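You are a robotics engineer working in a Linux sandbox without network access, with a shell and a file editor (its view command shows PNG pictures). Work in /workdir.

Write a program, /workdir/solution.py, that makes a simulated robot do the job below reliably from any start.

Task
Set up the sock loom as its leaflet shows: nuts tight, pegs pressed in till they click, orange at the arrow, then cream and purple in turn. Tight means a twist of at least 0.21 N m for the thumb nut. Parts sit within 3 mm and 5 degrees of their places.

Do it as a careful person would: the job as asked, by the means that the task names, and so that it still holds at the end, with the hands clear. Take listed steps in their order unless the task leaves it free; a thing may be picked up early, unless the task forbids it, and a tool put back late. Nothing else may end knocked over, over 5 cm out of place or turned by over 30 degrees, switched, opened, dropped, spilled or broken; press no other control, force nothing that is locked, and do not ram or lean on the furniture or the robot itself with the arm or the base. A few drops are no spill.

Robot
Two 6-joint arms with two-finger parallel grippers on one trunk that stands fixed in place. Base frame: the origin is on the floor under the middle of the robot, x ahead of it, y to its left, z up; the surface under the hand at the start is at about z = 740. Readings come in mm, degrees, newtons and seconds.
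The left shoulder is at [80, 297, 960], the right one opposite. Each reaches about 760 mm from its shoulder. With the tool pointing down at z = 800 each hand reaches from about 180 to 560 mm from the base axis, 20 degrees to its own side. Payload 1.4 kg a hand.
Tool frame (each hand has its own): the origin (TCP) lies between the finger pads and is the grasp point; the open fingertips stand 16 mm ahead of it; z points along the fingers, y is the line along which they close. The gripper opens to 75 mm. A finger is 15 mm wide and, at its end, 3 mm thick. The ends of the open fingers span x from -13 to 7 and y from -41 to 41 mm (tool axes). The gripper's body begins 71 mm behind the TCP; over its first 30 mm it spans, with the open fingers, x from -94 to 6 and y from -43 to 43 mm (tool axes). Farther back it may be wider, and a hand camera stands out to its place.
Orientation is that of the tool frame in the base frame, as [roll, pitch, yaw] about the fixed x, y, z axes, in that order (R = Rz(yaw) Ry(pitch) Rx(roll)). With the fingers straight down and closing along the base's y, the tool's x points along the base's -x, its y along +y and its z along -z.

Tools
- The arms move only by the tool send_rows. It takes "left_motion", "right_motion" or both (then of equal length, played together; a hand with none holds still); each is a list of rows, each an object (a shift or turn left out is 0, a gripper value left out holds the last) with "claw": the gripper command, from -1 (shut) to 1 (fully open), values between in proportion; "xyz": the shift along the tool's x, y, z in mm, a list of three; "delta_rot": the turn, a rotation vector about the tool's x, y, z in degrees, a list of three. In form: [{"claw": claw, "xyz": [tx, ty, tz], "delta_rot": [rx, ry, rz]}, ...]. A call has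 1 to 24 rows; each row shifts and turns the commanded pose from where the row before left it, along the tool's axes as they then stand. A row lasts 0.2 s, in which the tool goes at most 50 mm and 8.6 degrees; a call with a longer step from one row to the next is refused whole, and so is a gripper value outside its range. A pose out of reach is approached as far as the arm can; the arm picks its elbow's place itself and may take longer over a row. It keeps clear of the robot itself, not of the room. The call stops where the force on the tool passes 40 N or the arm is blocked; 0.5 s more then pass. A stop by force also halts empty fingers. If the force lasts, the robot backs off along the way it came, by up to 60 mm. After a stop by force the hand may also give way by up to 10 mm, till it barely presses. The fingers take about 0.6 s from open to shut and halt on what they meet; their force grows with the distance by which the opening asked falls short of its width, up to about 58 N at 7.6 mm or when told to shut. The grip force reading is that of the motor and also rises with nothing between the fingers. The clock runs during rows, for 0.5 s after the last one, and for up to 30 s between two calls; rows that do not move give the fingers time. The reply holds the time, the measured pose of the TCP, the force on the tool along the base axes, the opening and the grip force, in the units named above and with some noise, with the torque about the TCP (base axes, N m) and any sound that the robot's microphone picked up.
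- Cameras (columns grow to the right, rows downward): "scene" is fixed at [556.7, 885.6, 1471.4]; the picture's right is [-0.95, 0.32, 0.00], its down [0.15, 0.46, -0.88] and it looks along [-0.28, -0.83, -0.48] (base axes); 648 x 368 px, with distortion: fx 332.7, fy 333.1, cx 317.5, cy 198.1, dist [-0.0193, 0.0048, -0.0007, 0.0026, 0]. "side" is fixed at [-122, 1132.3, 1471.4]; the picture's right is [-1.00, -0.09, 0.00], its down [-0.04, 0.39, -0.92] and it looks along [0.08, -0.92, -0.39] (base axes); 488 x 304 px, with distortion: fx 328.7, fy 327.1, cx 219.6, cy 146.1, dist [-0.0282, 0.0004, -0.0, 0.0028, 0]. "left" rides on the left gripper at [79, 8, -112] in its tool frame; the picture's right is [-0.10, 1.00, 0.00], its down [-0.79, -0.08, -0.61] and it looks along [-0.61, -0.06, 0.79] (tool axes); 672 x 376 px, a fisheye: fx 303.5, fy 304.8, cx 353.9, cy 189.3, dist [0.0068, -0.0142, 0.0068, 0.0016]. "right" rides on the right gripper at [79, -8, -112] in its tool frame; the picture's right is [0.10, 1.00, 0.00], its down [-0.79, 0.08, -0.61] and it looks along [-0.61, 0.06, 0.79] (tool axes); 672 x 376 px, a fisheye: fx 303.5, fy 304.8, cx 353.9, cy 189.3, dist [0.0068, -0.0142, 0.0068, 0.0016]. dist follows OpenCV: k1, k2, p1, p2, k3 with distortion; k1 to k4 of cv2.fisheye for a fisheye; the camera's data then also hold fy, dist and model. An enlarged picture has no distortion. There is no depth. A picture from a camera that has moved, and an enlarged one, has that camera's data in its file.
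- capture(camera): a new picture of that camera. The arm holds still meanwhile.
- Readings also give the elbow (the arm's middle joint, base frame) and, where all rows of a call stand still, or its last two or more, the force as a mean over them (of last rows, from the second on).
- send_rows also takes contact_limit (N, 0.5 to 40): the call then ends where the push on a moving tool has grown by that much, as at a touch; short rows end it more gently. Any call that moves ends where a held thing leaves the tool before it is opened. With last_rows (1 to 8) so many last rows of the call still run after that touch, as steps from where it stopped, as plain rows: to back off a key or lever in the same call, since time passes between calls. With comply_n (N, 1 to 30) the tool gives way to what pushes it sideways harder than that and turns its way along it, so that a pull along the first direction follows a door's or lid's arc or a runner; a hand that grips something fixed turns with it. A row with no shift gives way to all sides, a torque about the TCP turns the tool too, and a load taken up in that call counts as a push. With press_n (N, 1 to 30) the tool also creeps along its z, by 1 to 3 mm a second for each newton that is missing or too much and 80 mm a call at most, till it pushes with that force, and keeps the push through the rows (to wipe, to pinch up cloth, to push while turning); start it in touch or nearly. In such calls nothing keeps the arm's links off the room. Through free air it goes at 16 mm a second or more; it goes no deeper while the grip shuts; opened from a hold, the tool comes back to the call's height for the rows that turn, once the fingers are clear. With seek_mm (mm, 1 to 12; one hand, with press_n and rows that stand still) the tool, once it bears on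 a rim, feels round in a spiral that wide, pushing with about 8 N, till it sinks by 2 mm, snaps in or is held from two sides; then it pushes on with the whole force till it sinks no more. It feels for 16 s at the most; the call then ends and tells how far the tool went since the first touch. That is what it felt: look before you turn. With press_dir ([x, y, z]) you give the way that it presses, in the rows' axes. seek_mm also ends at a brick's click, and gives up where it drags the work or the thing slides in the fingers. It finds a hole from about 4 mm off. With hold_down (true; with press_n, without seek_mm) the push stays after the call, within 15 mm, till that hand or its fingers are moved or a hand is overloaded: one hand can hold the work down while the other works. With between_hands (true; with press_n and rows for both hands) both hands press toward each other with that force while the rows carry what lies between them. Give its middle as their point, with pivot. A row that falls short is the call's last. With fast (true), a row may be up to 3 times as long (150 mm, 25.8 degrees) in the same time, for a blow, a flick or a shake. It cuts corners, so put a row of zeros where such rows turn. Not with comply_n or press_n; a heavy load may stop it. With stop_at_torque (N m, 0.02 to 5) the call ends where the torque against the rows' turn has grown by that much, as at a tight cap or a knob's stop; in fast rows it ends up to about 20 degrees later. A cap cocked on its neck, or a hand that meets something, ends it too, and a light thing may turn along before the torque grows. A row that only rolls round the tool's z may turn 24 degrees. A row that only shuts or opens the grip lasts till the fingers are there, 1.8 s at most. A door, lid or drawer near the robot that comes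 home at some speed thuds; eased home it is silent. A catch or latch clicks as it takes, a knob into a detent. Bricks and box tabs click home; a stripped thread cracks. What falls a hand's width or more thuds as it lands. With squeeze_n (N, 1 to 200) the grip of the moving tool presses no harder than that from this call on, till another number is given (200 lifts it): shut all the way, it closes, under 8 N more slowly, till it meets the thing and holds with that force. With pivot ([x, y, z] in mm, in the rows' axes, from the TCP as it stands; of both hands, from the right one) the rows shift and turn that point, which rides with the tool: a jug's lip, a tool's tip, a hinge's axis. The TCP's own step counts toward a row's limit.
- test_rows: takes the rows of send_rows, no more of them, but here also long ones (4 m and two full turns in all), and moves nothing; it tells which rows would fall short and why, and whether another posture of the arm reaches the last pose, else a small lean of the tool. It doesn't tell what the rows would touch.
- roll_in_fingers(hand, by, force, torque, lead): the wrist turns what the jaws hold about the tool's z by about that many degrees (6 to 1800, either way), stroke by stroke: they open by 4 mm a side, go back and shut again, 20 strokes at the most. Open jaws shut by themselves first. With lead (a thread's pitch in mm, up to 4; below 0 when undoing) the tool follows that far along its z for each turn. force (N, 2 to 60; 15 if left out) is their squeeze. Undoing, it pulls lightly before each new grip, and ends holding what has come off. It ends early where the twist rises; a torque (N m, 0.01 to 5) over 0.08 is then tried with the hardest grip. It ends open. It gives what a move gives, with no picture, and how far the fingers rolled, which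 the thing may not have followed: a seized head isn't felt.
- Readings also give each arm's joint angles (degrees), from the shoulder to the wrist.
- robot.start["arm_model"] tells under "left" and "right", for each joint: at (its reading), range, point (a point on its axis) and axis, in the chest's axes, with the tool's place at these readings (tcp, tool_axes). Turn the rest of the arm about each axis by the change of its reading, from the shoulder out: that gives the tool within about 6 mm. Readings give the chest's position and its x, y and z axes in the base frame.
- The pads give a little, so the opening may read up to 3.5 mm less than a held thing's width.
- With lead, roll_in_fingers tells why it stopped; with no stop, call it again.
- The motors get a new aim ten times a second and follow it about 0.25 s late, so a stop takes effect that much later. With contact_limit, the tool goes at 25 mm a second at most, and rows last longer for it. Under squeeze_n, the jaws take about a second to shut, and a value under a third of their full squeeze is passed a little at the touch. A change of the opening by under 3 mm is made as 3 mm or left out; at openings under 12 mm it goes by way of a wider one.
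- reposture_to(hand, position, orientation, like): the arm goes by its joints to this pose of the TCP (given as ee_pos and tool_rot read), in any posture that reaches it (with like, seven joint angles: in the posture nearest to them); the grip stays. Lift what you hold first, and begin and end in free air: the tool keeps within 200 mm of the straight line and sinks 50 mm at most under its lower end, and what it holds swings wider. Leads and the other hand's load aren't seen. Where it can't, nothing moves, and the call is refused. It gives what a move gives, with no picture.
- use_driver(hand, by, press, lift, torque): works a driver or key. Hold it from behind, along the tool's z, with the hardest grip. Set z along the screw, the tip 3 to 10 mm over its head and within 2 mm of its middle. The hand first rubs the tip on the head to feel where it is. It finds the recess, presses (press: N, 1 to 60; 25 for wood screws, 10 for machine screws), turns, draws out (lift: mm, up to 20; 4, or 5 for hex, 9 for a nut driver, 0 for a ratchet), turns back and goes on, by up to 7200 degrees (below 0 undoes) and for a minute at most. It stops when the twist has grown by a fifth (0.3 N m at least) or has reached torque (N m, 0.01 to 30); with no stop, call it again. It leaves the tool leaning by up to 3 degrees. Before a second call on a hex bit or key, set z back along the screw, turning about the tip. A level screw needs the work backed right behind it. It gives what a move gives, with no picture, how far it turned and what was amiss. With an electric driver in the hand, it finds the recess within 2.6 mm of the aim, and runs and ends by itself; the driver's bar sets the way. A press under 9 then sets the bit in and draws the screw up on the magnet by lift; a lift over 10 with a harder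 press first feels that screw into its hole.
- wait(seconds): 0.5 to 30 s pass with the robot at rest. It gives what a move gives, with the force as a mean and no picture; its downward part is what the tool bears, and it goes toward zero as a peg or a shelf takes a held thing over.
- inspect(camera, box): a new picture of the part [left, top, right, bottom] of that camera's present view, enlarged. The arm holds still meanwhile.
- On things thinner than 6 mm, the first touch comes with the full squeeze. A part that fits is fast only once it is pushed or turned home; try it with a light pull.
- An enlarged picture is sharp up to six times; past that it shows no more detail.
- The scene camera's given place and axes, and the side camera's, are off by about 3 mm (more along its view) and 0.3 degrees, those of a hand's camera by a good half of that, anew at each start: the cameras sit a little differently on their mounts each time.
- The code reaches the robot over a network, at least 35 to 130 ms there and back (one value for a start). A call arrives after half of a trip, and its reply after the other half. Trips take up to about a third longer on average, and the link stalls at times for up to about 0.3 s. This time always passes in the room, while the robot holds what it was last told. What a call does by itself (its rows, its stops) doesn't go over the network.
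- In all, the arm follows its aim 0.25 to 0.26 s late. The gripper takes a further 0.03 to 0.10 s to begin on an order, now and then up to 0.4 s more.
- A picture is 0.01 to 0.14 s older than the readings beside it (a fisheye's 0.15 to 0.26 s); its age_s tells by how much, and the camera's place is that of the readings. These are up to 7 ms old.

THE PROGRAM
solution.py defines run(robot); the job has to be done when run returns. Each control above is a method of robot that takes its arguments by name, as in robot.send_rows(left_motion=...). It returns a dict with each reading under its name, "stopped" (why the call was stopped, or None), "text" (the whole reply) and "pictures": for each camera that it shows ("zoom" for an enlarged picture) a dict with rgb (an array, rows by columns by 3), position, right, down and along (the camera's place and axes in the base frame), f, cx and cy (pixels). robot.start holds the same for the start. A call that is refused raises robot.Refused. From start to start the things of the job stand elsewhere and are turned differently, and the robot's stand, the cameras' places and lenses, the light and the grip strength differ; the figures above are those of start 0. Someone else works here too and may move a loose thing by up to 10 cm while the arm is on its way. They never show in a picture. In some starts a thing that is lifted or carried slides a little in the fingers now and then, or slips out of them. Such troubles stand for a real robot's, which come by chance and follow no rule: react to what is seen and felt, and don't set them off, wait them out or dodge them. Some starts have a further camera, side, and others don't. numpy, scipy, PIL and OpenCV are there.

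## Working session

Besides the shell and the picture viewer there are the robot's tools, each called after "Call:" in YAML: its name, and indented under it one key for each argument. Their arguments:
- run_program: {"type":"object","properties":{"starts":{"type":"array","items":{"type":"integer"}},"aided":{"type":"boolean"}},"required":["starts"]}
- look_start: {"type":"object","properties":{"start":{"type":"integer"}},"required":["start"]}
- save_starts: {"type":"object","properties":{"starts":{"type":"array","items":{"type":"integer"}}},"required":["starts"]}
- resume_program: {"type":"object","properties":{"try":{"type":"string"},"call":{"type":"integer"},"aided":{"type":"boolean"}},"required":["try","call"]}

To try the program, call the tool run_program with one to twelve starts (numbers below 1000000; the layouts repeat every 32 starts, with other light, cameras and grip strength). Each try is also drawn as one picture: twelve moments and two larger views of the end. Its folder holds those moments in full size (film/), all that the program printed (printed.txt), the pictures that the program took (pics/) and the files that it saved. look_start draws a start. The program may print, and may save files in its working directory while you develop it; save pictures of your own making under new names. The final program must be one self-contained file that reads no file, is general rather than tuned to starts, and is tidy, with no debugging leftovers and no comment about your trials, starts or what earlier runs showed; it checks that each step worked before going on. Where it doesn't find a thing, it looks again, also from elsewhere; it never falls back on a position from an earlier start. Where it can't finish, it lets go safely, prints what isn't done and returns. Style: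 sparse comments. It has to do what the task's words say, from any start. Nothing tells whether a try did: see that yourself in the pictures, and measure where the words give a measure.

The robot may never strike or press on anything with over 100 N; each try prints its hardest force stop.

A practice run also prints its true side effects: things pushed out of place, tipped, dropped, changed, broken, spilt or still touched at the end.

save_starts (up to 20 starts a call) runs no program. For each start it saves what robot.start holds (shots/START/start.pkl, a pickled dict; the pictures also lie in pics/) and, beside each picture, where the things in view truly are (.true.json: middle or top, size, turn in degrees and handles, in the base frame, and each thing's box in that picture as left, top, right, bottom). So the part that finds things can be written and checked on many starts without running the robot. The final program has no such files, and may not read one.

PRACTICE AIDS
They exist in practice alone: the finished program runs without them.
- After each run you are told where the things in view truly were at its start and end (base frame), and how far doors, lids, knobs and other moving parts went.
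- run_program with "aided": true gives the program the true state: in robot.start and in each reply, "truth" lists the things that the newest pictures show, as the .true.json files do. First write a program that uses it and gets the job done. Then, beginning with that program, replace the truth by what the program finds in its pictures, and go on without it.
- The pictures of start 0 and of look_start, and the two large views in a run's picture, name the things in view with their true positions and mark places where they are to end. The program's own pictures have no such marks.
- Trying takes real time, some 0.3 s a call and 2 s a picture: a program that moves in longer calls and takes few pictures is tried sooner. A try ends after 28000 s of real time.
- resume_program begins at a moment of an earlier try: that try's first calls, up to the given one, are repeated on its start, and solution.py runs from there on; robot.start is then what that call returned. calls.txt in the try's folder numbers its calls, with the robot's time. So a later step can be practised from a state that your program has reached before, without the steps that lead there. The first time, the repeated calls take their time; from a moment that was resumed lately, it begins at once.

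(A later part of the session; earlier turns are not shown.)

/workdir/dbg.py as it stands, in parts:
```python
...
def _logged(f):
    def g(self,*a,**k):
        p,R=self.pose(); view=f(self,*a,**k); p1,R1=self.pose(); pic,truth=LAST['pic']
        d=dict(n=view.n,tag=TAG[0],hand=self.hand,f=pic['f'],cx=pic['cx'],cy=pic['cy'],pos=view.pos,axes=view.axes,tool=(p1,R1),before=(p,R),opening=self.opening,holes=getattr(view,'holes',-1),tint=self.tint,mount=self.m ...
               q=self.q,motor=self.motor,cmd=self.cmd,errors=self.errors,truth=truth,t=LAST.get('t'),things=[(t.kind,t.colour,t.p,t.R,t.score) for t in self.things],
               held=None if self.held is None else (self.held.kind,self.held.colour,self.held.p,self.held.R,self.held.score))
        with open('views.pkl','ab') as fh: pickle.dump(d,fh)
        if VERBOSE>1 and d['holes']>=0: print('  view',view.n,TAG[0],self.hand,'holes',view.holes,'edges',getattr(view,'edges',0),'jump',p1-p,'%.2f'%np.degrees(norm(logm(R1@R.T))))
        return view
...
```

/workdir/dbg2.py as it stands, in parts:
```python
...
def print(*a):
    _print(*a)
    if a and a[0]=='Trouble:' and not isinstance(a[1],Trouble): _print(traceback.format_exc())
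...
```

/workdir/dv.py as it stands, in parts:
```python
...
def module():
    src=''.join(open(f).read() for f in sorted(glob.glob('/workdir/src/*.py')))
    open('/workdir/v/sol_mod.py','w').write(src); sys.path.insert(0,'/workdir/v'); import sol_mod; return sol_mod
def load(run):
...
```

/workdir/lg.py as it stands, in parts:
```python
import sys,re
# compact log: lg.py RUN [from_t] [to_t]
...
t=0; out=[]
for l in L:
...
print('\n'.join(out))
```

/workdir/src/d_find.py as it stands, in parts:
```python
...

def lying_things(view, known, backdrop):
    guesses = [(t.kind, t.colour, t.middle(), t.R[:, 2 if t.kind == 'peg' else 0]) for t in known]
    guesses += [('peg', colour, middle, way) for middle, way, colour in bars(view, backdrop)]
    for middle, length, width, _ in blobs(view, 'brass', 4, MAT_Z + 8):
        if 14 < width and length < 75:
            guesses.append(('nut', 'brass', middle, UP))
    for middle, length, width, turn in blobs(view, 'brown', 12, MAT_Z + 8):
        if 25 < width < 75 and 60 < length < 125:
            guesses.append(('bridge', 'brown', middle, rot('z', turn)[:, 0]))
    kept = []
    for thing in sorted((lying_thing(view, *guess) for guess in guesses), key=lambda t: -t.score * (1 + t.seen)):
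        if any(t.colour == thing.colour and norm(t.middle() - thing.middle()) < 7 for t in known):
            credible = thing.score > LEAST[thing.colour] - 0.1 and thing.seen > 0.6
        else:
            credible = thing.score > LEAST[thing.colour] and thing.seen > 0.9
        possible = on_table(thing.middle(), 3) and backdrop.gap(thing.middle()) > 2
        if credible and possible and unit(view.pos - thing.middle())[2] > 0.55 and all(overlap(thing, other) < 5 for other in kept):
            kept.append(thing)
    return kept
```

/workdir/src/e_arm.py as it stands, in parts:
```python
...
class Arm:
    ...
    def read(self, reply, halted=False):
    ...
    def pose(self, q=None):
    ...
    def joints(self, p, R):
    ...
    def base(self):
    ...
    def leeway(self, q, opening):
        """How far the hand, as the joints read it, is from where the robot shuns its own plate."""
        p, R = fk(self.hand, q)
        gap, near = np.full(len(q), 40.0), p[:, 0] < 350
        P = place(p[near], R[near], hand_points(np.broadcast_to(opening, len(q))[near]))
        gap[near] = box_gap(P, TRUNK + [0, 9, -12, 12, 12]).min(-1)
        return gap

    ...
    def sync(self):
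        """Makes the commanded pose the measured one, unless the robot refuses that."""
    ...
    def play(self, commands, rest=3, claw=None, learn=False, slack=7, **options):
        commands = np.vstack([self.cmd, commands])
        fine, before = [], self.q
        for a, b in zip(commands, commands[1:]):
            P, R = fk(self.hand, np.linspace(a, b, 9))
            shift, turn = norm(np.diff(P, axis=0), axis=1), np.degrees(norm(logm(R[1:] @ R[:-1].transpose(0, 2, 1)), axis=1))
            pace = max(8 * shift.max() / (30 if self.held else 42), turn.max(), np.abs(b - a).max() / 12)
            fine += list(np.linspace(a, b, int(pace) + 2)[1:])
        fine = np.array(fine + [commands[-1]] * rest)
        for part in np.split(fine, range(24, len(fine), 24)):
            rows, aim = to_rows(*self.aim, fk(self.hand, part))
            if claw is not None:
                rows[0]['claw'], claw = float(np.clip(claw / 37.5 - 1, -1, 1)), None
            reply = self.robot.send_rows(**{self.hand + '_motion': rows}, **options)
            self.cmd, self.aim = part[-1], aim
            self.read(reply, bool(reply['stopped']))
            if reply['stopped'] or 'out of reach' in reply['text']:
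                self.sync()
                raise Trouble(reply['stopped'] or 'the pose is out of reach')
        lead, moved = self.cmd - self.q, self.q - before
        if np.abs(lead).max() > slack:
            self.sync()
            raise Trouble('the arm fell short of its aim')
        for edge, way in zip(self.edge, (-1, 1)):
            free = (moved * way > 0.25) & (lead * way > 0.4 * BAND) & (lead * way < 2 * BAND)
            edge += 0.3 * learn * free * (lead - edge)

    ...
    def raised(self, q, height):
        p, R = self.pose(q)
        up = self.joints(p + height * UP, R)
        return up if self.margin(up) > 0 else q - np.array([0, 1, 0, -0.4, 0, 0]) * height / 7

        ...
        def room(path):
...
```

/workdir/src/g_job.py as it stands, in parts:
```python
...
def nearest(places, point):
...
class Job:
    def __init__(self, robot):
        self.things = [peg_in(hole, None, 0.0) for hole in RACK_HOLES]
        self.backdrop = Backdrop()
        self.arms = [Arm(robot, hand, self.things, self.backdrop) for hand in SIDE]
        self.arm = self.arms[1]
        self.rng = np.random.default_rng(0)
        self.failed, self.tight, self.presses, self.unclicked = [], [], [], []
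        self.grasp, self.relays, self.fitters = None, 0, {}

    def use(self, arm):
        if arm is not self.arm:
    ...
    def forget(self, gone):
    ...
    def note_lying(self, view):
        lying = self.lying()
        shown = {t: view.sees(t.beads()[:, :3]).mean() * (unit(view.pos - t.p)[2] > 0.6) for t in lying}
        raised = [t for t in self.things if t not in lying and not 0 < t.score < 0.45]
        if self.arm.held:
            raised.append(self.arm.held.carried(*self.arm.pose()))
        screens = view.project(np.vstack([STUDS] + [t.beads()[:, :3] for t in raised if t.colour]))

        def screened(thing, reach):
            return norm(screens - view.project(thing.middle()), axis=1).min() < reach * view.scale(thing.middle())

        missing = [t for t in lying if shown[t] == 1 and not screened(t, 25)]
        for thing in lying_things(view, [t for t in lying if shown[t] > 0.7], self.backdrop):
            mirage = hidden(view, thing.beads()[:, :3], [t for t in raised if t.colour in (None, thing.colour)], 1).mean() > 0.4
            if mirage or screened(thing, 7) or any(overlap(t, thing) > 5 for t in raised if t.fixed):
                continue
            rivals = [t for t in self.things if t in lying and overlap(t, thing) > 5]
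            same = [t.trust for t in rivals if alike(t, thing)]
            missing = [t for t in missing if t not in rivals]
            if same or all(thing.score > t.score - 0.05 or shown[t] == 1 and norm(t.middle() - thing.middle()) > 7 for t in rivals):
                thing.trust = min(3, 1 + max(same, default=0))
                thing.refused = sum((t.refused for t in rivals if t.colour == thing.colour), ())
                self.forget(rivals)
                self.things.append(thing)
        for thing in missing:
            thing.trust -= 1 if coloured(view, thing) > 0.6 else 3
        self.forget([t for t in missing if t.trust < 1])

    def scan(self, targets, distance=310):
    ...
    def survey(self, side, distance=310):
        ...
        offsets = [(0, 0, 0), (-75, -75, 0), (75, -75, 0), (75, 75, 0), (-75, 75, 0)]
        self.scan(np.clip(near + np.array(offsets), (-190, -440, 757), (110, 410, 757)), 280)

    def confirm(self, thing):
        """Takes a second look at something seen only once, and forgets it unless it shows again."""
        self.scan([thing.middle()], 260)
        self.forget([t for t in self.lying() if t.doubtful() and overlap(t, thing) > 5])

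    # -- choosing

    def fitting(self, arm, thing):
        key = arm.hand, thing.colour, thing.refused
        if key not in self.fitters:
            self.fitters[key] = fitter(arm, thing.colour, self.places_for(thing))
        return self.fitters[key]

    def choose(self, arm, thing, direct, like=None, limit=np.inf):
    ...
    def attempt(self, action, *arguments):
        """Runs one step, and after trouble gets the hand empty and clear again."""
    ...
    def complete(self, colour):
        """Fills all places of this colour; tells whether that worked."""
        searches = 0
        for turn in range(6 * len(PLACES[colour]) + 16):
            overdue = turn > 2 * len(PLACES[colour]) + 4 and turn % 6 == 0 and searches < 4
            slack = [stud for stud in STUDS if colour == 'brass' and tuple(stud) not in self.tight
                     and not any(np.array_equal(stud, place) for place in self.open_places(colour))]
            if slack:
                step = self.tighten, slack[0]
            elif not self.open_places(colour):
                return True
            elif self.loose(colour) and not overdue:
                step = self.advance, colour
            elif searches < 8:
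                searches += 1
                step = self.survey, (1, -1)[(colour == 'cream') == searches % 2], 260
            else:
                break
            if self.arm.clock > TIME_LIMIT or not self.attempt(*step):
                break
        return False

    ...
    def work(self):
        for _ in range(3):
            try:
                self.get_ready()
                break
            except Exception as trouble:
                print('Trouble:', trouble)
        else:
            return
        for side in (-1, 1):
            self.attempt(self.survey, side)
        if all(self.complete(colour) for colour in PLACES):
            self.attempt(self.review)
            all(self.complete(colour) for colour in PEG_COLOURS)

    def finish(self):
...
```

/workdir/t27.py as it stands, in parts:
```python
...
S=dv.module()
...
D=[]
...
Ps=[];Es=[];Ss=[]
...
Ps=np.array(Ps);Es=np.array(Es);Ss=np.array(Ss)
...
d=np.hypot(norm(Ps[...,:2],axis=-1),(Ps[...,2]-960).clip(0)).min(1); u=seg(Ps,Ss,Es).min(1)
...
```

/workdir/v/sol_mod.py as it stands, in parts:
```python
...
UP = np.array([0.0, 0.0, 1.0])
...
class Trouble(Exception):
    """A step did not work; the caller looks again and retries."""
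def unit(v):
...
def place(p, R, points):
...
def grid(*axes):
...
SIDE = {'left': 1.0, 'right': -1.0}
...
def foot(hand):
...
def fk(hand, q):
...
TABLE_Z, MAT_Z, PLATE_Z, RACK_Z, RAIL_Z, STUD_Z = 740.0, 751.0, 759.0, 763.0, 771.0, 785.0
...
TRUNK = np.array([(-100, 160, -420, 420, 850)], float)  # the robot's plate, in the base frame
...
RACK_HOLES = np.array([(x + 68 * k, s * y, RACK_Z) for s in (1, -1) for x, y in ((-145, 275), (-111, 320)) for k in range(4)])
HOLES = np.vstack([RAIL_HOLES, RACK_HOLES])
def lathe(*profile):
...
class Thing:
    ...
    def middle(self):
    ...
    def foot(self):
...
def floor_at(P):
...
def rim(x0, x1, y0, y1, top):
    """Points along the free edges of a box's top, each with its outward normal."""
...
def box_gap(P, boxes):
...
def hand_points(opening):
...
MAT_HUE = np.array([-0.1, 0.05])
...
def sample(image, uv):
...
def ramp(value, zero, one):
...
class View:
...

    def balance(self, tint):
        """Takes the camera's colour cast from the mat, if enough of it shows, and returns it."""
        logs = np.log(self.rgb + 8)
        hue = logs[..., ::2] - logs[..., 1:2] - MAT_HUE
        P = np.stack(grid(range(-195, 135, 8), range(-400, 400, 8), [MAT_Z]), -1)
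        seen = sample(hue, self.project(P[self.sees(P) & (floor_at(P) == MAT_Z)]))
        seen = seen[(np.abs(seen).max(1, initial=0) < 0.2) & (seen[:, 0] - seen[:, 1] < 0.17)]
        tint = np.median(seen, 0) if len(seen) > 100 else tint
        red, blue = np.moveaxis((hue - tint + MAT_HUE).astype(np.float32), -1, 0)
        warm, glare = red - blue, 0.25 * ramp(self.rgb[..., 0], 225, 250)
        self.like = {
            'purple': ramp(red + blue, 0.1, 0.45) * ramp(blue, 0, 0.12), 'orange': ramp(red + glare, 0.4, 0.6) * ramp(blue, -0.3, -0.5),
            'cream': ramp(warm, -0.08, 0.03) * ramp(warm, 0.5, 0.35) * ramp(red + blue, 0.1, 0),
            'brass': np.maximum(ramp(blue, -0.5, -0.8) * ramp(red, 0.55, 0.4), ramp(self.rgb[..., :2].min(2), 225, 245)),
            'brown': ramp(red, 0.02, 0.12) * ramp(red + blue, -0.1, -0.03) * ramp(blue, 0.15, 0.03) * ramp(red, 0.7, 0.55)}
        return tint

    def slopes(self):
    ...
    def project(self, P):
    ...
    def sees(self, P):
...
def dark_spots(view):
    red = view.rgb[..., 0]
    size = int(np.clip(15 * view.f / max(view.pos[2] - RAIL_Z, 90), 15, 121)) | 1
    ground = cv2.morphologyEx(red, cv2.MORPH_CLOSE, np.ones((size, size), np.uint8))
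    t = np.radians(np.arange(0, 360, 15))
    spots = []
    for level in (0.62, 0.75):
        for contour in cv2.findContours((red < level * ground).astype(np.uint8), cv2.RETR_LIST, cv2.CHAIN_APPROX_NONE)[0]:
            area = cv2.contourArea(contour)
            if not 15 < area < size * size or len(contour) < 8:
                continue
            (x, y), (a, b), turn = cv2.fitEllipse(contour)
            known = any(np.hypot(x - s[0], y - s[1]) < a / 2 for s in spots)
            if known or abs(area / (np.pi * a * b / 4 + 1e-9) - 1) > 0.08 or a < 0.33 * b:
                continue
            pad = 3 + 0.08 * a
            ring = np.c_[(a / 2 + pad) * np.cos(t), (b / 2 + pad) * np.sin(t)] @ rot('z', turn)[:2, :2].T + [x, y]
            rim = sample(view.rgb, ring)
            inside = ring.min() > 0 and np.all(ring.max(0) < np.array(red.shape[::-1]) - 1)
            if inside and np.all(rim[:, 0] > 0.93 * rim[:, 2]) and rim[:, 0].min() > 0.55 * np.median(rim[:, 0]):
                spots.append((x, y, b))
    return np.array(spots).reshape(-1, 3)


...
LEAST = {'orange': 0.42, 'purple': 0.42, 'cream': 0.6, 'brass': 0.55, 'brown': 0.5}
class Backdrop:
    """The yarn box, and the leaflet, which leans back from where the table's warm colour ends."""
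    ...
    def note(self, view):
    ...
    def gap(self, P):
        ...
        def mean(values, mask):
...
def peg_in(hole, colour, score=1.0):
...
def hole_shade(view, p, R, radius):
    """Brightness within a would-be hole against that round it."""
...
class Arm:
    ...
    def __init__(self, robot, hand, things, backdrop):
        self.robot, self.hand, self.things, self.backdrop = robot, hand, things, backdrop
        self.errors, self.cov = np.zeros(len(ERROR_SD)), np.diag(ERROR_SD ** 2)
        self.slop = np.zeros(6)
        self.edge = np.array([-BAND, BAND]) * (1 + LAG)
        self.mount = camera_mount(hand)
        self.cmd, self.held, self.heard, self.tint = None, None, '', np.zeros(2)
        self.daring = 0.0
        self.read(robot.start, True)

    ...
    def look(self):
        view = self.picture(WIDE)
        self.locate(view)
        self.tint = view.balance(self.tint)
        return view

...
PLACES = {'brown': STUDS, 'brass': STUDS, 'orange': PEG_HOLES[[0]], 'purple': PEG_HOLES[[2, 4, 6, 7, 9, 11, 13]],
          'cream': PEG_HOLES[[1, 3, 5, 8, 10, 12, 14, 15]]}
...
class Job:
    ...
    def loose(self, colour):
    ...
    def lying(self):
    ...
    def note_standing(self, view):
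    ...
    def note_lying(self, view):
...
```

View /workdir/v/a.png

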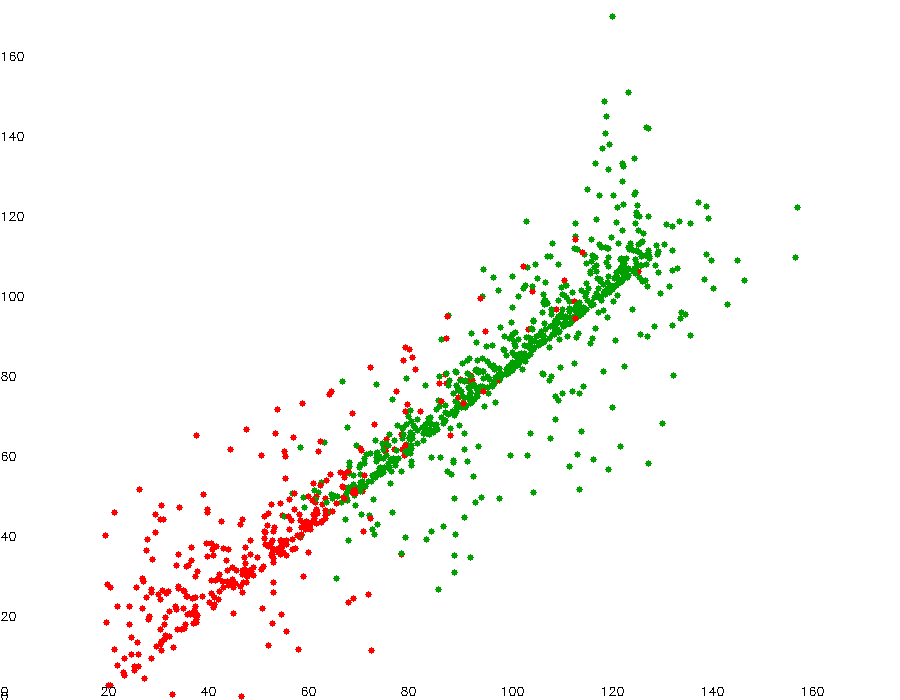

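```bash
cd /workdir && cat >> t27.py <<'E'
print('----')
hard=np.array(['no clear' in t for h,q,t in D]); ok=~bad
print('no clear',np.sort(d[hard])[-25:]); print('ok',np.sort(d[ok])[:40])
for q in ([10.8,-14.4,149.2,40.3,89.8,-19.],[10.8,-14.4,149.2,40.3,90.8,-11.],[10.6,-14.3,149.2,40.1,90.2,-18.2]):
    p,R=S.fk('right',np.array(q)); P=S.place(p,R,S.hand_points(75.))-S.foot('right')*[1,1,0]
    dd=np.hypot(norm(P[...,:2],axis=-1),(P[...,2]-960).clip(0)); print(dd.min(),P[dd.argmin()],S.hand_points(75.)[dd.argmin()],S.box_gap(P+S.foot('right')*[1,1,0],S.TRUNK).min())
# which points matter
H=S.hand_points(75.)
for k in np.nonzero(hard&(d>70))[0]:
    dd=np.hypot(norm(Ps[k][...,:2],axis=-1),(Ps[k][...,2]-960).clip(0)); print(D[k][0],D[k][1],'%.0f %.0f'%(d[k],u[k]),Ps[k][dd.argmin()],H[dd.argmin()],'plate %.0f'%S.box_gap(Ps[k]+S.foot(D[k][0])*[1,1,0],S.TRUNK).min())
E
python3 t27.py | sed -n '/----/,$p' | cut -c1-200
```

```text
----
no clear [63.1 63.3 63.4 63.4 63.5 64.2 64.2 64.3 64.5 65.  65.  65.2 65.3 66.5 68.4 68.7 68.9 69.6 70.5 70.5 70.6 72.3 73.6 74.3 78.9]
ok [56.9 58.5 60.  60.3 60.6 60.9 62.9 63.1 63.6 64.3 65.  65.2 66.1 66.4 66.4 66.6 67.3 67.5 68.3 68.6 69.2 69.2 69.4 69.4 69.4 69.6 69.7 69.8 69.9 70.  70.  70.7 70.8
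 70.9 71.1 71.3 71.4 71.8 72.  72. ]
47.68961146163602 [ 43.4 -19.7 960.6] [  99.   20. -127.] 21.5944789495163
37.38983277190254 [ 37.4  -1.2 960.6] [  99.   20. -127.] 24.632466544951587
46.765130367591375 [ 43.1 -18.2 960.2] [  99.   20. -127.] 22.779307923701587
left [ 55.7 -40.6 148.9  62.6  91.9 -92.4] 70 52 [ 43.4 -55.5 948.3] [-45.5 -59.5 -55. ] plate 33
right [ 55.8 -26.8 150.5  62.6  61.6  57.7] 72 62 [ 18.6  69.8 928.7] [-45.5 -59.5 -55. ] plate 37
left [ 70.7  -7.1 135.2  70.3  63.7  -7.1] 71 25 [  16.5  -34.2 1019.5] [  99.   20. -100.] plate 34
left [-41.9 -39.6 149.1  60.9 104.5  89.9] 79 63 [ 70.3  35.8 936.8] [  6.   59.5 -55. ] plate 22
left [ 38.3 -38.5 161.7  30.  115.2  39.7] 70 72 [  5.1 -70.3 900.4] [  99.   20. -127.] plate 28
left [-11.2 -12.6 135.   77.3  71.3  -9.1] 74 26 [ 73.6   0.8 904.9] [ 6. 40. 16.] plate 51
right [ 38.4  -8.1 138.4  72.1  99.2  13.7] 74 12 [ 45.1  59.1 881.9] [ 6.  37.5 16. ] plate 27
```

```bash
cd /workdir && python3 - <<'E'
import re
s=open('src/e_arm.py').read()
s=s.replace('''        """How far the hand, as the joints read it, is from where the robot shuns its own plate."""''','''        """How far the hand, as the joints read it, is from where the robot shuns its own plate and shoulder."""''')
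s=s.replace('''        gap[near] = box_gap(P, TRUNK + [0, 9, -12, 12, 12]).min(-1)
''','''        shoulder = norm(np.maximum(P - foot(self.hand), [-np.inf, -np.inf, 0]), axis=-1) - 66
        gap[near] = np.minimum(box_gap(P, TRUNK + [0, 9, -12, 12, 12]), shoulder).min(-1)
''')
s=s.replace('''            self.read(reply, bool(reply['stopped']))
            if reply['stopped'] or 'out of reach' in reply['text']:
                self.sync()
                raise Trouble(reply['stopped'] or 'the pose is out of reach')
''','''            halt = reply['stopped'] or 'out of reach' in reply['text'] and 'the pose is out of reach'
            self.read(reply, bool(halt))
            if halt:
                self.sync()
                raise Trouble(halt)
''')
s=s.replace('''        p, R = self.pose(q)
        up = self.joints(p + height * UP, R)
        return up''','''        """The joint angles this much higher; a high way also leads out from the shoulder, to give the wrist room."""
        p, R = self.pose(q)
        out = (p - self.base()) * [1, 1, 0]
        up = self.joints(p + height * (UP + 0.7 * unit(out) * (height > 100 and norm(out) < 250)), R)
        return up''')
open('src/e_arm.py','w').write(s)
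E
cat t23.py t19.py t25.py; grep -n "joint 6 at its end\|out of reach" runs/034_*/log.txt | cut -c1-230
```

```text
import dv,numpy as np,glob,sys
S=dv.module()
from sol_mod import *
np.set_printoptions(precision=0,suppress=True,linewidth=170)
c=np.array([-211,310,753.])
for run in sys.argv[1:]:
    V=dv.load(run)
    for d in V[8:60]:
        if d['holes']<0 or d['held']: continue
        view=dv.view(S,d); view.balance(d['tint'])
        if not view.sees(c): continue
        B=[b for b in blobs(view,'brown',12,MAT_Z+8) if norm((b[0]-c)[:2])<50]
        T=[lying_bridge(view,b[0],b[3]) for b in B]
        print(run,d['n'],'el %.2f'%unit(view.pos-c)[2],[(b[0][:2].round().tolist(),round(b[1]),round(b[2])) for b in B],['%s t%.0f s%.2f seen %.2f gap %.0f'%(t.middle(),np.degrees(np.arccos(t.R[2,2])),t.score,t.seen,ground_gap(t)) for t in T])
# replay the first surveys of a run with the present detection
import dv,numpy as np,glob,sys
S=dv.module()
from sol_mod import *
np.set_printoptions(precision=0,suppress=True,linewidth=170)
class A: held=None
for run in sys.argv[1:]:
    V=dv.load(run); job=Job.__new__(Job); job.things=[peg_in(h,None,0.0) for h in RACK_HOLES]; job.backdrop=Backdrop(); job.arm=A()
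    tint={'left':np.zeros(2),'right':np.zeros(2)}; n=0
    for d in V[:34]:
        if d['tag']!='survey':
            if n: break
            continue
        n+=1
        view=dv.view(S,d); view.balance(d['tint'])
        if d['holes']>0: job.backdrop.note(view)
        job.note_standing(view); job.note_lying(view)
    print(run,n,'foot %.0f'%job.backdrop.foot,{c:len(job.loose(c)) for c in list(PLACES)+[None]},[(t.colour,t.middle().tolist().__repr__() and np.round(t.middle()).tolist(),round(float(t.score),2),t.trust) for t in job.lying() if t.middle()[0]>115 or t.score<.6])
import dv,numpy as np,cv2,sys
S=dv.module()
from sol_mod import *
np.set_printoptions(precision=1,suppress=True,linewidth=170)
V=dv.load('034_start134'); c=np.array([160,-328,747.])
for i in (9,11,182,186,203,205,222,224,240,242):
    d=V[i]; v=dv.view(S,d); v.balance(d['tint']); b=Backdrop(); b.foot=185
    G=[g for g in bars(v,b) if norm((g[0]-c)[:2])<25]
    T=[lying_thing(v,'peg',g[2],g[0],g[1]) for g in G]
    t=lying_thing(v,'peg','cream',c,rot('z',-78)[:,0])
    print(i,d['holes'],'bars',len(list(bars(v,b))),[(t.middle().round().tolist(),round(float(t.score),2),round(float(t.seen),2)) for t in T],'direct',t.middle(),'%.2f %.2f'%(t.score,t.seen))
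runs/034_start111/log.txt:31:      ! t545 right hand out of reach, approached as far as the arm can: row 1 (row 1: the arm can't take that pose from this posture; short by 0.0 mm and 3.0 degrees)
runs/034_start111/log.txt:32:Trouble: the pose is out of reach
runs/034_start111/log.txt:56:      ! t900 left hand out of reach, approached as far as the arm can: row 1 (row 1: the arm can't take that pose from this posture; short by 0.0 mm and 3.0 degrees)
runs/034_start111/log.txt:57:Trouble: the pose is out of reach
runs/034_start134/log.txt:18:      ! t247 right hand out of reach, approached as far as the arm can: row 11 (row 11: the arm would meet the robot's body; short by 3.0 mm and 6.0 degrees)
runs/034_start134/log.txt:19:Trouble: the pose is out of reach
runs/034_start134/log.txt:21:      ! t249 right hand out of reach, approached as far as the arm can: row 1 (row 1: the arm would meet the robot's body; short by 14.0 mm and 2.0 degrees)
runs/034_start134/log.txt:22:Trouble: the pose is out of reach
runs/034_start134/log.txt:30:      ! t254 right hand out of reach, approached as far as the arm can: row 1 (row 1: the arm would meet the robot's body; short by 4.0 mm and 8.0 degrees)
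runs/034_start134/log.txt:31:Trouble: the pose is out of reach
runs/034_start134/log.txt:41:      ! t261 right hand out of reach, approached as far as the arm can: row 1 (row 1: the arm would meet the robot's body; short by 11.0 mm and 6.0 degrees)
runs/034_start134/log.txt:42:Trouble: the pose is out of reach
runs/034_start134/log.txt:52:      ! t275 right hand out of reach, approached as far as the arm can: row 16 (row 16: joint 6 at its end (1 is at the shoulder); short by 5.0 mm and 7.0 degrees)
runs/034_start134/log.txt:53:Trouble: the pose is out of reach
runs/034_start134/log.txt:59:      ! t350 right hand out of reach, approached as far as the arm can: row 12 (row 12: the arm would meet the robot's body; short by 4.0 mm and 8.0 degrees)
runs/034_start134/log.txt:60:Trouble: the pose is out of reach
runs/034_start134/log.txt:70:      ! t357 right hand out of reach, approached as far as the arm can: row 1 (row 1: the arm would meet the robot's body; short by 37.0 mm and 7.0 degrees)
runs/034_start134/log.txt:71:Trouble: the pose is out of reach
runs/034_start134/log.txt:81:      ! t366 right hand out of reach, approached as far as the arm can: row 15 (row 15: joint 6 at its end (1 is at the shoulder); short by 3.0 mm and 3.0 degrees)
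runs/034_start134/log.txt:82:Trouble: the pose is out of reach
runs/034_start134/log.txt:113:      ! t1102 left hand out of reach, approached as far as the arm can: row 1 (row 1: the arm can't take that pose from this posture; short by 0.0 mm and 3.0 degrees)
runs/034_start134/log.txt:114:Trouble: the pose is out of reach
runs/034_start74/log.txt:34:      ! t605 left hand out of reach, approached as far as the arm can: row 1 (row 1: the arm can't take that pose from this posture; short by 0.0 mm and 3.0 degrees)
runs/034_start74/log.txt:35:Trouble: the pose is out of reach
```

```bash
cd /workdir && cat > t28.py <<'E'
import dv,numpy as np,glob,sys
S=dv.module()
from sol_mod import *
np.set_printoptions(precision=2,suppress=True,linewidth=170)
P0=np.stack(grid(range(-195,135,8),range(-400,400,8),[MAT_Z]),-1); P0=P0[floor_at(P0)==MAT_Z]
for run in sys.argv[1:]:
    V=dv.load(run.split('/')[-1])
    for hand in SIDE:
        out=[]
        for d in [d for d in V if d['hand']==hand and d['holes']>=0][:160:4]:
            view=dv.view(S,d); logs=np.log(view.rgb+8); hue=logs[...,::2]-logs[...,1:2]-MAT_HUE
            P=P0[view.sees(P0)]
            if len(P)<100: continue
            seen=sample(hue,view.project(P)); m=np.median(seen,0)
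            out.append(np.r_[m,(np.abs(seen-m).max(1)<0.1).mean(),d['tint']])
        out=np.array(out)
        if len(out): print(run[-12:],hand[0],len(out),'med',np.median(out[:,:2],0),'min',out[:,:2].min(0),'max',out[:,:2].max(0),'share',np.percentile(out[:,2],[0,10,50]),'used',np.median(out[:,3:],0))
E
python3 t28.py runs/034_* runs/033_start1*
```

```text
034_start103 l 11 med [ 0.03 -0.01] min [ 0.03 -0.02] max [ 0.11 -0.  ] share [0.34 0.69 0.81] used [ 0.03 -0.01]
034_start103 r 28 med [ 0.03 -0.01] min [ 0.03 -0.02] max [ 0.05 -0.  ] share [0.57 0.66 0.75] used [ 0.03 -0.  ]
034_start111 l 26 med [ 0.08 -0.03] min [ 0.06 -0.04] max [ 0.18 -0.01] share [0.1  0.5  0.63] used [ 0.06 -0.02]
034_start111 r 24 med [ 0.03 -0.02] min [ 0.02 -0.05] max [ 0.09 -0.02] share [0.52 0.63 0.78] used [ 0.02 -0.02]
034_start133 l 20 med [ 0.08 -0.04] min [ 0.07 -0.27] max [ 0.26 -0.03] share [0.21 0.54 0.77] used [ 0.07 -0.03]
034_start133 r 35 med [0. 0.] min [-0.01 -0.19] max [0.17 0.01] share [0.02 0.14 0.7 ] used [-0.01  0.01]
034_start134 l 24 med [-0.05  0.04] min [-0.06  0.01] max [-0.01  0.05] share [0.55 0.68 0.87] used [-0.05  0.04]
034_start134 r 30 med [-0.04  0.03] min [-0.05 -0.03] max [0.01 0.04] share [0.56 0.7  0.82] used [-0.04  0.03]
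034_start137 l 19 med [-0.   -0.03] min [-0.01 -0.03] max [ 0.01 -0.02] share [0.77 0.79 0.82] used [-0.01 -0.02]
034_start137 r 25 med [-0.01 -0.  ] min [-0.01 -0.02] max [0.   0.01] share [0.77 0.79 0.86] used [-0.01  0.  ]
/034_start43 l 12 med [ 0.02 -0.01] min [ 0.01 -0.06] max [ 0.13 -0.01] share [0.17 0.77 0.82] used [ 0.01 -0.01]
/034_start43 r 28 med [-0.01  0.  ] min [-0.02 -0.01] max [-0.    0.01] share [0.62 0.68 0.78] used [-0.02  0.01]
/034_start44 l 6 med [ 0.02 -0.02] min [ 0.02 -0.03] max [ 0.04 -0.02] share [0.61 0.69 0.79] used [ 0.02 -0.02]
/034_start44 r 33 med [ 0.03 -0.07] min [ 0.02 -0.24] max [ 0.14 -0.06] share [0.34 0.61 0.76] used [ 0.02 -0.07]
/034_start46 l 14 med [0.02 0.02] min [ 0.02 -0.01] max [0.19 0.03] share [0.02 0.56 0.82] used [0.02 0.03]
/034_start46 r 28 med [0.04 0.03] min [ 0.02 -0.17] max [0.29 0.03] share [0.   0.24 0.66] used [0.02 0.03]
/034_start64 l 12 med [ 0.05 -0.06] min [ 0.04 -0.08] max [ 0.17 -0.06] share [0.09 0.4  0.8 ] used [ 0.04 -0.06]
/034_start64 r 34 med [ 0.06 -0.08] min [ 0.05 -0.1 ] max [ 0.19 -0.07] share [0.08 0.53 0.76] used [ 0.05 -0.07]
/034_start67 l 10 med [ 0.2  -0.08] min [ 0.19 -0.08] max [ 0.2  -0.07] share [0.82 0.82 0.87] used [0. 0.]
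/034_start67 r 15 med [0.   0.03] min [0.   0.02] max [0.01 0.03] share [0.79 0.85 0.92] used [0.   0.03]
/034_start72 l 21 med [ 0.06 -0.06] min [ 0.05 -0.23] max [ 0.26 -0.05] share [0.15 0.4  0.71] used [ 0.05 -0.05]
/034_start72 r 31 med [ 0.04 -0.07] min [ 0.03 -0.1 ] max [ 0.2  -0.06] share [0.01 0.07 0.68] used [ 0.03 -0.06]
/034_start74 l 12 med [-0.03  0.03] min [-0.04  0.01] max [0.03 0.03] share [0.53 0.53 0.73] used [-0.04  0.03]
/034_start74 r 35 med [-0.04  0.02] min [-0.05 -0.15] max [0.14 0.02] share [0.   0.3  0.68] used [-0.05  0.02]
033_start101 l 5 med [ 0.03 -0.03] min [ 0.02 -0.04] max [ 0.05 -0.03] share [0.56 0.64 0.82] used [ 0.02 -0.03]
033_start101 r 8 med [ 0.01 -0.04] min [ 0.01 -0.27] max [ 0.22 -0.03] share [0.4  0.55 0.76] used [ 0.01 -0.03]
033_start102 l 5 med [-0.02  0.02] min [-0.03  0.01] max [-0.01  0.02] share [0.74 0.75 0.83] used [-0.03  0.02]
033_start102 r 5 med [-0.05  0.03] min [-0.05  0.02] max [-0.04  0.03] share [0.67 0.69 0.79] used [-0.05  0.03]
033_start105 l 15 med [ 0.03 -0.03] min [ 0.02 -0.23] max [ 0.18 -0.01] share [0.11 0.33 0.59] used [ 0.02 -0.01]
033_start105 r 12 med [ 0.03 -0.03] min [ 0.02 -0.08] max [ 0.08 -0.02] share [0.53 0.66 0.83] used [ 0.02 -0.02]
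/033_start15 l 3 med [ 0.03 -0.03] min [ 0.02 -0.03] max [ 0.03 -0.02] share [0.75 0.75 0.75] used [ 0.02 -0.03]
/033_start15 r 4 med [ 0.05 -0.06] min [ 0.05 -0.07] max [ 0.06 -0.06] share [0.71 0.73 0.79] used [ 0.05 -0.05]
```

```bash
cd /workdir && cat > t29.py <<'E'
import dv,numpy as np,glob,sys
S=dv.module()
from sol_mod import *
np.set_printoptions(precision=2,suppress=True,linewidth=170)
for run in sys.argv[1:]:
    V=dv.load(run.split('/')[-1])
    for hand in SIDE:
        out=[];fake=[]
        for d in [d for d in V if d['hand']==hand and d['holes']>=3][:8]:
            view=dv.view(S,d)
            for h in HOLES:
                ring=h+lathe((0,5.5))
                if view.sees(ring).all() and hole_shade(view,h,np.eye(3),4.2)<0.6:
                    c=sample(view.rgb,view.project(ring)); out.append((c[:,0]/c[:,2]).min())
        print(run[-12:],hand[0],len(out),np.percentile(out,[5,25,50]),d['tint'])
E
python3 t29.py runs/034_start{67,134,74,64}
```

```text
/034_start67 l 53 [1.69 1.73 1.86] [0. 0.]
/034_start67 r 62 [1.23 1.25 1.3 ] [0.   0.03]
034_start134 l 59 [1.2  1.22 1.26] [-0.05  0.04]
034_start134 r 48 [1.19 1.21 1.24] [-0.04  0.02]
/034_start74 l 62 [1.19 1.22 1.24] [-0.03  0.03]
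/034_start74 r 65 [1.1  1.19 1.23] [-0.04  0.01]
/034_start64 l 64 [1.31 1.39 1.44] [ 0.04 -0.06]
/034_start64 r 53 [1.32 1.37 1.44] [ 0.06 -0.08]
```

```bash
cd /workdir && python3 - <<'E'
s=open('src/c_view.py').read()
a=s.index("    def balance(self, tint):"); b=s.index("        warm, glare =")
s=s[:a]+'''    def hues(self):
        logs = np.log(self.rgb + 8)
        return logs[..., ::2] - logs[..., 1:2]

    def cast(self):
        """The camera's colour cast, in a list that is empty unless the mat shows it plainly."""
        P = np.stack(grid(range(-195, 135, 8), range(-400, 400, 8), [MAT_Z]), -1)
        seen = sample(self.hues(), self.project(P[self.sees(P) & (floor_at(P) == MAT_Z)])) - MAT_HUE
        alike = seen[np.abs(seen - np.median(seen, 0)).max(1) < 0.08] if len(seen) > 200 else []
        return [np.median(alike, 0)] if len(alike) > len(seen) / 2 else []

    def balance(self, tint):
        red, blue = np.moveaxis((self.hues() - tint).astype(np.float32), -1, 0)
'''+s[b:]
s=s.replace('''ramp(red, 0.7, 0.55)}
        return tint
''','''ramp(red, 0.7, 0.55)}
''')
s=s.replace("rim[:, 0] > 0.93 * rim[:, 2]","rim[:, 0] > 0.9 * rim[:, 2]")
open('src/c_view.py','w').write(s)
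s=open('src/e_arm.py').read()
s=s.replace("self.cmd, self.held, self.heard, self.tint = None, None, '', np.zeros(2)","self.cmd, self.held, self.heard, self.casts = None, None, '', [np.zeros(2)]")
s=s.replace('''        self.tint = view.balance(self.tint)
''','''        self.casts += view.cast() if view.holes and not self.held else []
        view.balance(np.median(self.casts, 0))
''')
s=s.replace("        view.balance(self.tint)\n","        view.balance(np.median(self.casts, 0))\n")
open('src/e_arm.py','w').write(s)
s=open('dbg.py').read()
s=s.replace("tint=self.tint,","tint=np.median(self.casts,0),")
open('dbg.py','w').write(s)
E
cat > t19.py <<'E'
# replay the first surveys of a run with the present detection
import dv,numpy as np,glob,sys
S=dv.module()
from sol_mod import *
np.set_printoptions(precision=2,suppress=True,linewidth=170)
class A: held=None
for run in sys.argv[1:]:
    V=dv.load(run.split('/')[-1]); job=Job.__new__(Job); job.things=[peg_in(h,None,0.0) for h in RACK_HOLES]; job.backdrop=Backdrop(); job.arm=A(); job.least=dict(LEAST)
    casts={'left':[np.zeros(2)],'right':[np.zeros(2)]}; n=0
    for d in V[:34]:
        if d['tag']!='survey' and n: break
        view=dv.view(S,d)
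        if d['holes']>0: casts[d['hand']]+=view.cast()
        if d['tag']!='survey': continue
        n+=1
        view.balance(np.median(casts[d['hand']],0))
        if d['holes']>0: job.backdrop.note(view)
        job.note_standing(view); job.note_lying(view)
    print(run[-12:],n,[(len(c),np.median(c,0)) for c in casts.values()],[len(job.loose(c)) for c in list(PLACES)+[None]],[(t.colour,np.round(t.middle()).tolist(),round(float(t.score),2),t.trust) for t in job.lying() if t.score<.6])
E
(python3 t19.py runs/034_start{67,64,43,44,46,133} > v/o1 &  sleep 3; python3 t19.py runs/034_start{134,72,137,111,103,74} > v/o2; wait; cat v/o1 v/o2 | sed 's/array//g'); grep -h -m2 survey runs/034_start{67,64,43,44,46,133,134,72,137,111,103,74}/log.txt | awk 'NR%2==0'
```

```text
/034_start67 16 [(11, ([ 0.19, -0.08])), (14, ([0.  , 0.03]))] [2, 2, 1, 7, 8, 0] [('purple', [18.0, 379.0, 758.0], 0.59, 2), ('purple', [93.0, 356.0, 758.0], 0.54, 3)]
/034_start64 15 [(12, ([ 0.04, -0.06])), (13, ([ 0.05, -0.07]))] [2, 2, 1, 7, 8, 0] [('cream', [-130.0, -358.0, 758.0], 0.56, 3), ('purple', [19.0, 381.0, 758.0], 0.56, 3)]
/034_start43 16 [(13, ([ 0.01, -0.01])), (12, ([-0.01,  0.  ]))] [2, 2, 1, 7, 8, 0] []
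/034_start44 15 [(10, ([ 0.02, -0.02])), (14, ([ 0.03, -0.07]))] [2, 2, 1, 7, 8, 0] [('purple', [30.0, 352.0, 758.0], 0.51, 3)]
/034_start46 17 [(13, ([0.02, 0.03])), (12, ([0.02, 0.03]))] [2, 2, 1, 7, 8, 0] [('purple', [-49.0, 242.0, 758.0], 0.6, 3), ('purple', [123.0, 290.0, 758.0], 0.47, 3)]
034_start133 17 [(14, ([ 0.07, -0.03])), (13, ([-0.01,  0.01]))] [2, 2, 1, 7, 8, 0] [('cream', [49.0, -421.0, 751.0], 0.53, 3), ('purple', [-124.0, 358.0, 758.0], 0.54, 3)]
034_start134 15 [(11, ([-0.05,  0.04])), (13, ([-0.04,  0.03]))] [2, 2, 1, 7, 7, 0] [('cream', [-149.0, -447.0, 747.0], 0.57, 2), ('cream', [40.0, -393.0, 758.0], 0.55, 3)]
/034_start72 16 [(13, ([ 0.05, -0.06])), (12, ([ 0.03, -0.06]))] [2, 2, 1, 7, 8, 0] [('purple', [-187.0, 332.0, 758.0], 0.56, 3)]
034_start137 17 [(13, ([-0.01, -0.02])), (12, ([-0.01,  0.  ]))] [2, 2, 1, 7, 8, 0] [('purple', [52.0, 351.0, 758.0], 0.51, 3)]
034_start111 14 [(11, ([ 0.06, -0.02])), (14, ([ 0.02, -0.02]))] [2, 2, 1, 7, 8, 0] [('cream', [-151.0, -361.0, 758.0], 0.58, 3), ('purple', [15.0, 353.0, 758.0], 0.58, 3)]
034_start103 16 [(13, ([ 0.03, -0.01])), (12, ([ 0.03, -0.01]))] [2, 2, 1, 7, 8, 0] [('purple', [127.0, 289.0, 758.0], 0.57, 3)]
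/034_start74 16 [(13, ([-0.04,  0.03])), (13, ([-0.04,  0.02]))] [2, 2, 1, 7, 8, 0] [('purple', [11.0, 246.0, 758.0], 0.52, 2)]
t113 survey {'brown': 1, 'brass': 2, 'orange': 1, 'purple': 7, 'cream': 8, None: 0} v24
t99 survey {'brown': 2, 'brass': 2, 'orange': 1, 'purple': 7, 'cream': 8, None: 0} v23
t101 survey {'brown': 2, 'brass': 2, 'orange': 1, 'purple': 7, 'cream': 8, None: 0} v24
t106 survey {'brown': 2, 'brass': 2, 'orange': 1, 'purple': 7, 'cream': 8, None: 0} v23
t120 survey {'brown': 2, 'brass': 2, 'orange': 1, 'purple': 7, 'cream': 8, None: 0} v25
t110 survey {'brown': 2, 'brass': 2, 'orange': 1, 'purple': 7, 'cream': 8, None: 0} v25
t101 survey {'brown': 2, 'brass': 2, 'orange': 1, 'purple': 7, 'cream': 7, None: 0} v23
t115 survey {'brown': 2, 'brass': 2, 'orange': 1, 'purple': 7, 'cream': 8, None: 0} v24
t107 survey {'brown': 2, 'brass': 2, 'orange': 1, 'purple': 7, 'cream': 8, None: 0} v25
t98 survey {'brown': 2, 'brass': 2, 'orange': 1, 'purple': 7, 'cream': 8, None: 0} v23
t100 survey {'brown': 2, 'brass': 2, 'orange': 1, 'purple': 7, 'cream': 8, None: 0} v24
t110 survey {'brown': 2, 'brass': 2, 'orange': 1, 'purple': 7, 'cream': 8, None: 0} v24
```

```bash
cd /workdir && python3 - <<'E'
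s=open('src/d_find.py').read()
s=s.replace("def lying_things(view, known, backdrop):","def lying_things(view, known, backdrop, least):")
s=s.replace("credible = thing.score > LEAST[thing.colour] - 0.1 and","credible = thing.score > least[thing.colour] - 0.1 and")
s=s.replace("credible = thing.score > LEAST[thing.colour] and","credible = thing.score > least[thing.colour] and")
open('src/d_find.py','w').write(s)
s=open('src/g_job.py').read()
s=s.replace("        self.grasp, self.relays, self.fitters = None, 0, {}\n","        self.grasp, self.relays, self.fitters = None, 0, {}\n        self.searches = dict.fromkeys(PLACES, 0)\n")
s=s.replace("""        for thing in lying_things(view, [t for t in lying if shown[t] > 0.7], self.backdrop):
""","""        least = {colour: LEAST[colour] * max(0.72, 1 - 0.07 * count) for colour, count in self.searches.items()}
        for thing in lying_things(view, [t for t in lying if shown[t] > 0.7], self.backdrop, least):
""")
a=s.index("    def confirm(self, thing):"); b=s.index("    # -- choosing")
s=s[:a]+'''    def seek(self, colour):
        """Surveys one half from nearer; with each such search, weaker matches of this colour count."""
        self.searches[colour] += 1
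        self.survey((1, -1)[(colour == 'cream') == self.searches[colour] % 2], 260)

    def confirm(self, thing):
        """Looks again at something seen only once, with holes in view to place it by, and forgets it unless it shows."""
        spot, known = thing.middle(), self.lying()
        for share, distance in ((0.3, 260), (0.6, 310), (0, 240)):
            self.scan([spot + share * (nearest(HOLES, spot) - spot)], distance)
            again = [t for t in self.loose(thing.colour) if t not in known and norm(t.middle() - spot) < 20]
            for other in again:
                other.trust = max(2, other.trust)
            if again:
                break
        self.forget([thing])

'''+s[b:]
s=s.replace("""        searches = 0
        for turn in range(6 * len(PLACES[colour]) + 16):
            overdue = turn > 2 * len(PLACES[colour]) + 4 and turn % 6 == 0 and searches < 4
""","""        for turn in range(6 * len(PLACES[colour]) + 20):
            overdue = turn > 2 * len(PLACES[colour]) + 4 and turn % 6 == 0 and self.searches[colour] < 4
""")
s=s.replace("""            elif searches < 8:
                searches += 1
                step = self.survey, (1, -1)[(colour == 'cream') == searches % 2], 260
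""","""            elif self.searches[colour] < 10:
                step = self.seek, colour
""")
s=s.replace("""            self.attempt(self.survey, side)
""","""            self.attempt(self.survey, side)
        for colour in list(PLACES) * 2:
            if len(self.loose(colour)) < len(PLACES[colour]):
                self.attempt(self.seek, colour)
""")
open('src/g_job.py','w').write(s)
E
sed -i 's/job.least=dict(LEAST)/job.searches=dict.fromkeys(PLACES,0)/' t19.py
python3 lg.py 034_start137 | cut -c1-230 | head -50
```

```text
t68 survey {'brown': 1, 'brass': 1, 'orange': 0, 'purple': 0, 'cream': 8, None: 8} v17
t107 survey {'brown': 2, 'brass': 2, 'orange': 1, 'purple': 7, 'cream': 8, None: 0} v25
t107 PICK left brown [-202.7 160.4 756.2] h77 e2 s0.82 yaw -104 lean -23 side 15 open 60 w 43 cost 8.3 d0.7 v25 | got w 42.9 p [5.5 -0.4 9.5] m.98v26 m.96v28
slide 173.0 q2 61 [1.5 0. ] -> [-0.5 -0.3 -13.5]
rails [(761.9, 762.3)] | on stud yaw 90 lean -20 side -9 t172
confirm brown [94.4 -54.9 756.4] h87 e-0 s0.91 True t180
t180 CARRY right brown [94.9 -55.2 756.2] h86 e-1 s0.95 yaw 52 lean 48 side -7 open 72 w 43 cost 39.9 d2.2 v30
Trouble: the fingers did not shut on the bridge | recover t217 [88.2 -64.5 773.7] w 0.0 v31
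t234 CARRY right brown [121. -62.4 755.7] h73 e-1 s0.85 yaw 38 lean 48 side -8 open 72 w 43 cost 21.8 d0.7 v34
Trouble: the fingers did not shut on the bridge | recover t263 [102.1 -97. 774.3] w 0.0 v35
Trouble: no bridge can be taken | recover t284 [-39.9 -28.8 895.8] w 22.1 v39+ | recover t314 [-107.3 3.2 906. ] w 29.1 v44
t379 survey {'brown': 0, 'brass': 2, 'orange': 1, 'purple': 7, 'cream': 8, None: 0} v57
t419 survey {'brown': 1, 'brass': 2, 'orange': 1, 'purple': 7, 'cream': 8, None: 0} v66
Trouble: no bridge can be taken | recover t419 [56.1 -125.1 880.5] w 35.9 v66+ | recover t440 [-27.7 -113.1 898.9] w 42.9 v70+ | recover t456 [12.5 -69. 902.5] w 49.9 v73+ | recover t476 [-54.3 -33.5 907.8] w 56.9 v77
t543 survey {'brown': 1, 'brass': 2, 'orange': 1, 'purple': 7, 'cream': 8, None: 0} v92
Trouble: no bridge can be taken | recover t543 [17.8 105.8 858. ] w 50.7 v92+ | recover t573 [-51.1 217.6 905.2] w 57.7 v97
t638 survey {'brown': 1, 'brass': 2, 'orange': 1, 'purple': 7, 'cream': 8, None: 0} v111
Trouble: no bridge can be taken | recover t638 [26.4 -43.6 882.4] w 56.9 v111+ | recover t658 [-112.6 29.3 902.9] w 56.9 v115
t728 survey {'brown': 1, 'brass': 2, 'orange': 1, 'purple': 7, 'cream': 8, None: 0} v128
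Trouble: no bridge can be taken | recover t728 [-0. 35.3 865.7] w 57.7 v128+ | recover t749 [15. 121.2 900.3] w 57.7 v132+ | recover t774 [-96.2 175.4 908.2] w 57.7 v137
t835 survey {'brown': 1, 'brass': 2, 'orange': 1, 'purple': 7, 'cream': 8, None: 0} v149
Trouble: no bridge can be taken | recover t835 [36.4 -118.2 881.6] w 56.9 v149+ | recover t859 [-46.2 -106.6 901.1] w 56.9 v154+ | recover t876 [-4.2 -65.9 908.9] w 56.9 v157+ | recover t897 [-73.2 -34.6 904.3] w 56.9 v161
t975 survey {'brown': 0, 'brass': 2, 'orange': 1, 'purple': 7, 'cream': 8, None: 0} v176
Not done: 1 x bridge not fitted; 2 x thumb nut not fitted; 1 x orange peg not fitted; 7 x purple peg not fitted; 8 x cream peg not fitted; a thumb nut not tight; a thumb nut not tight
END t981 open {'brown': 1, 'brass': 2, 'orange': 1, 'purple': 7, 'cream': 8} tight 0 fails 0 cpu 286 MB 335
```

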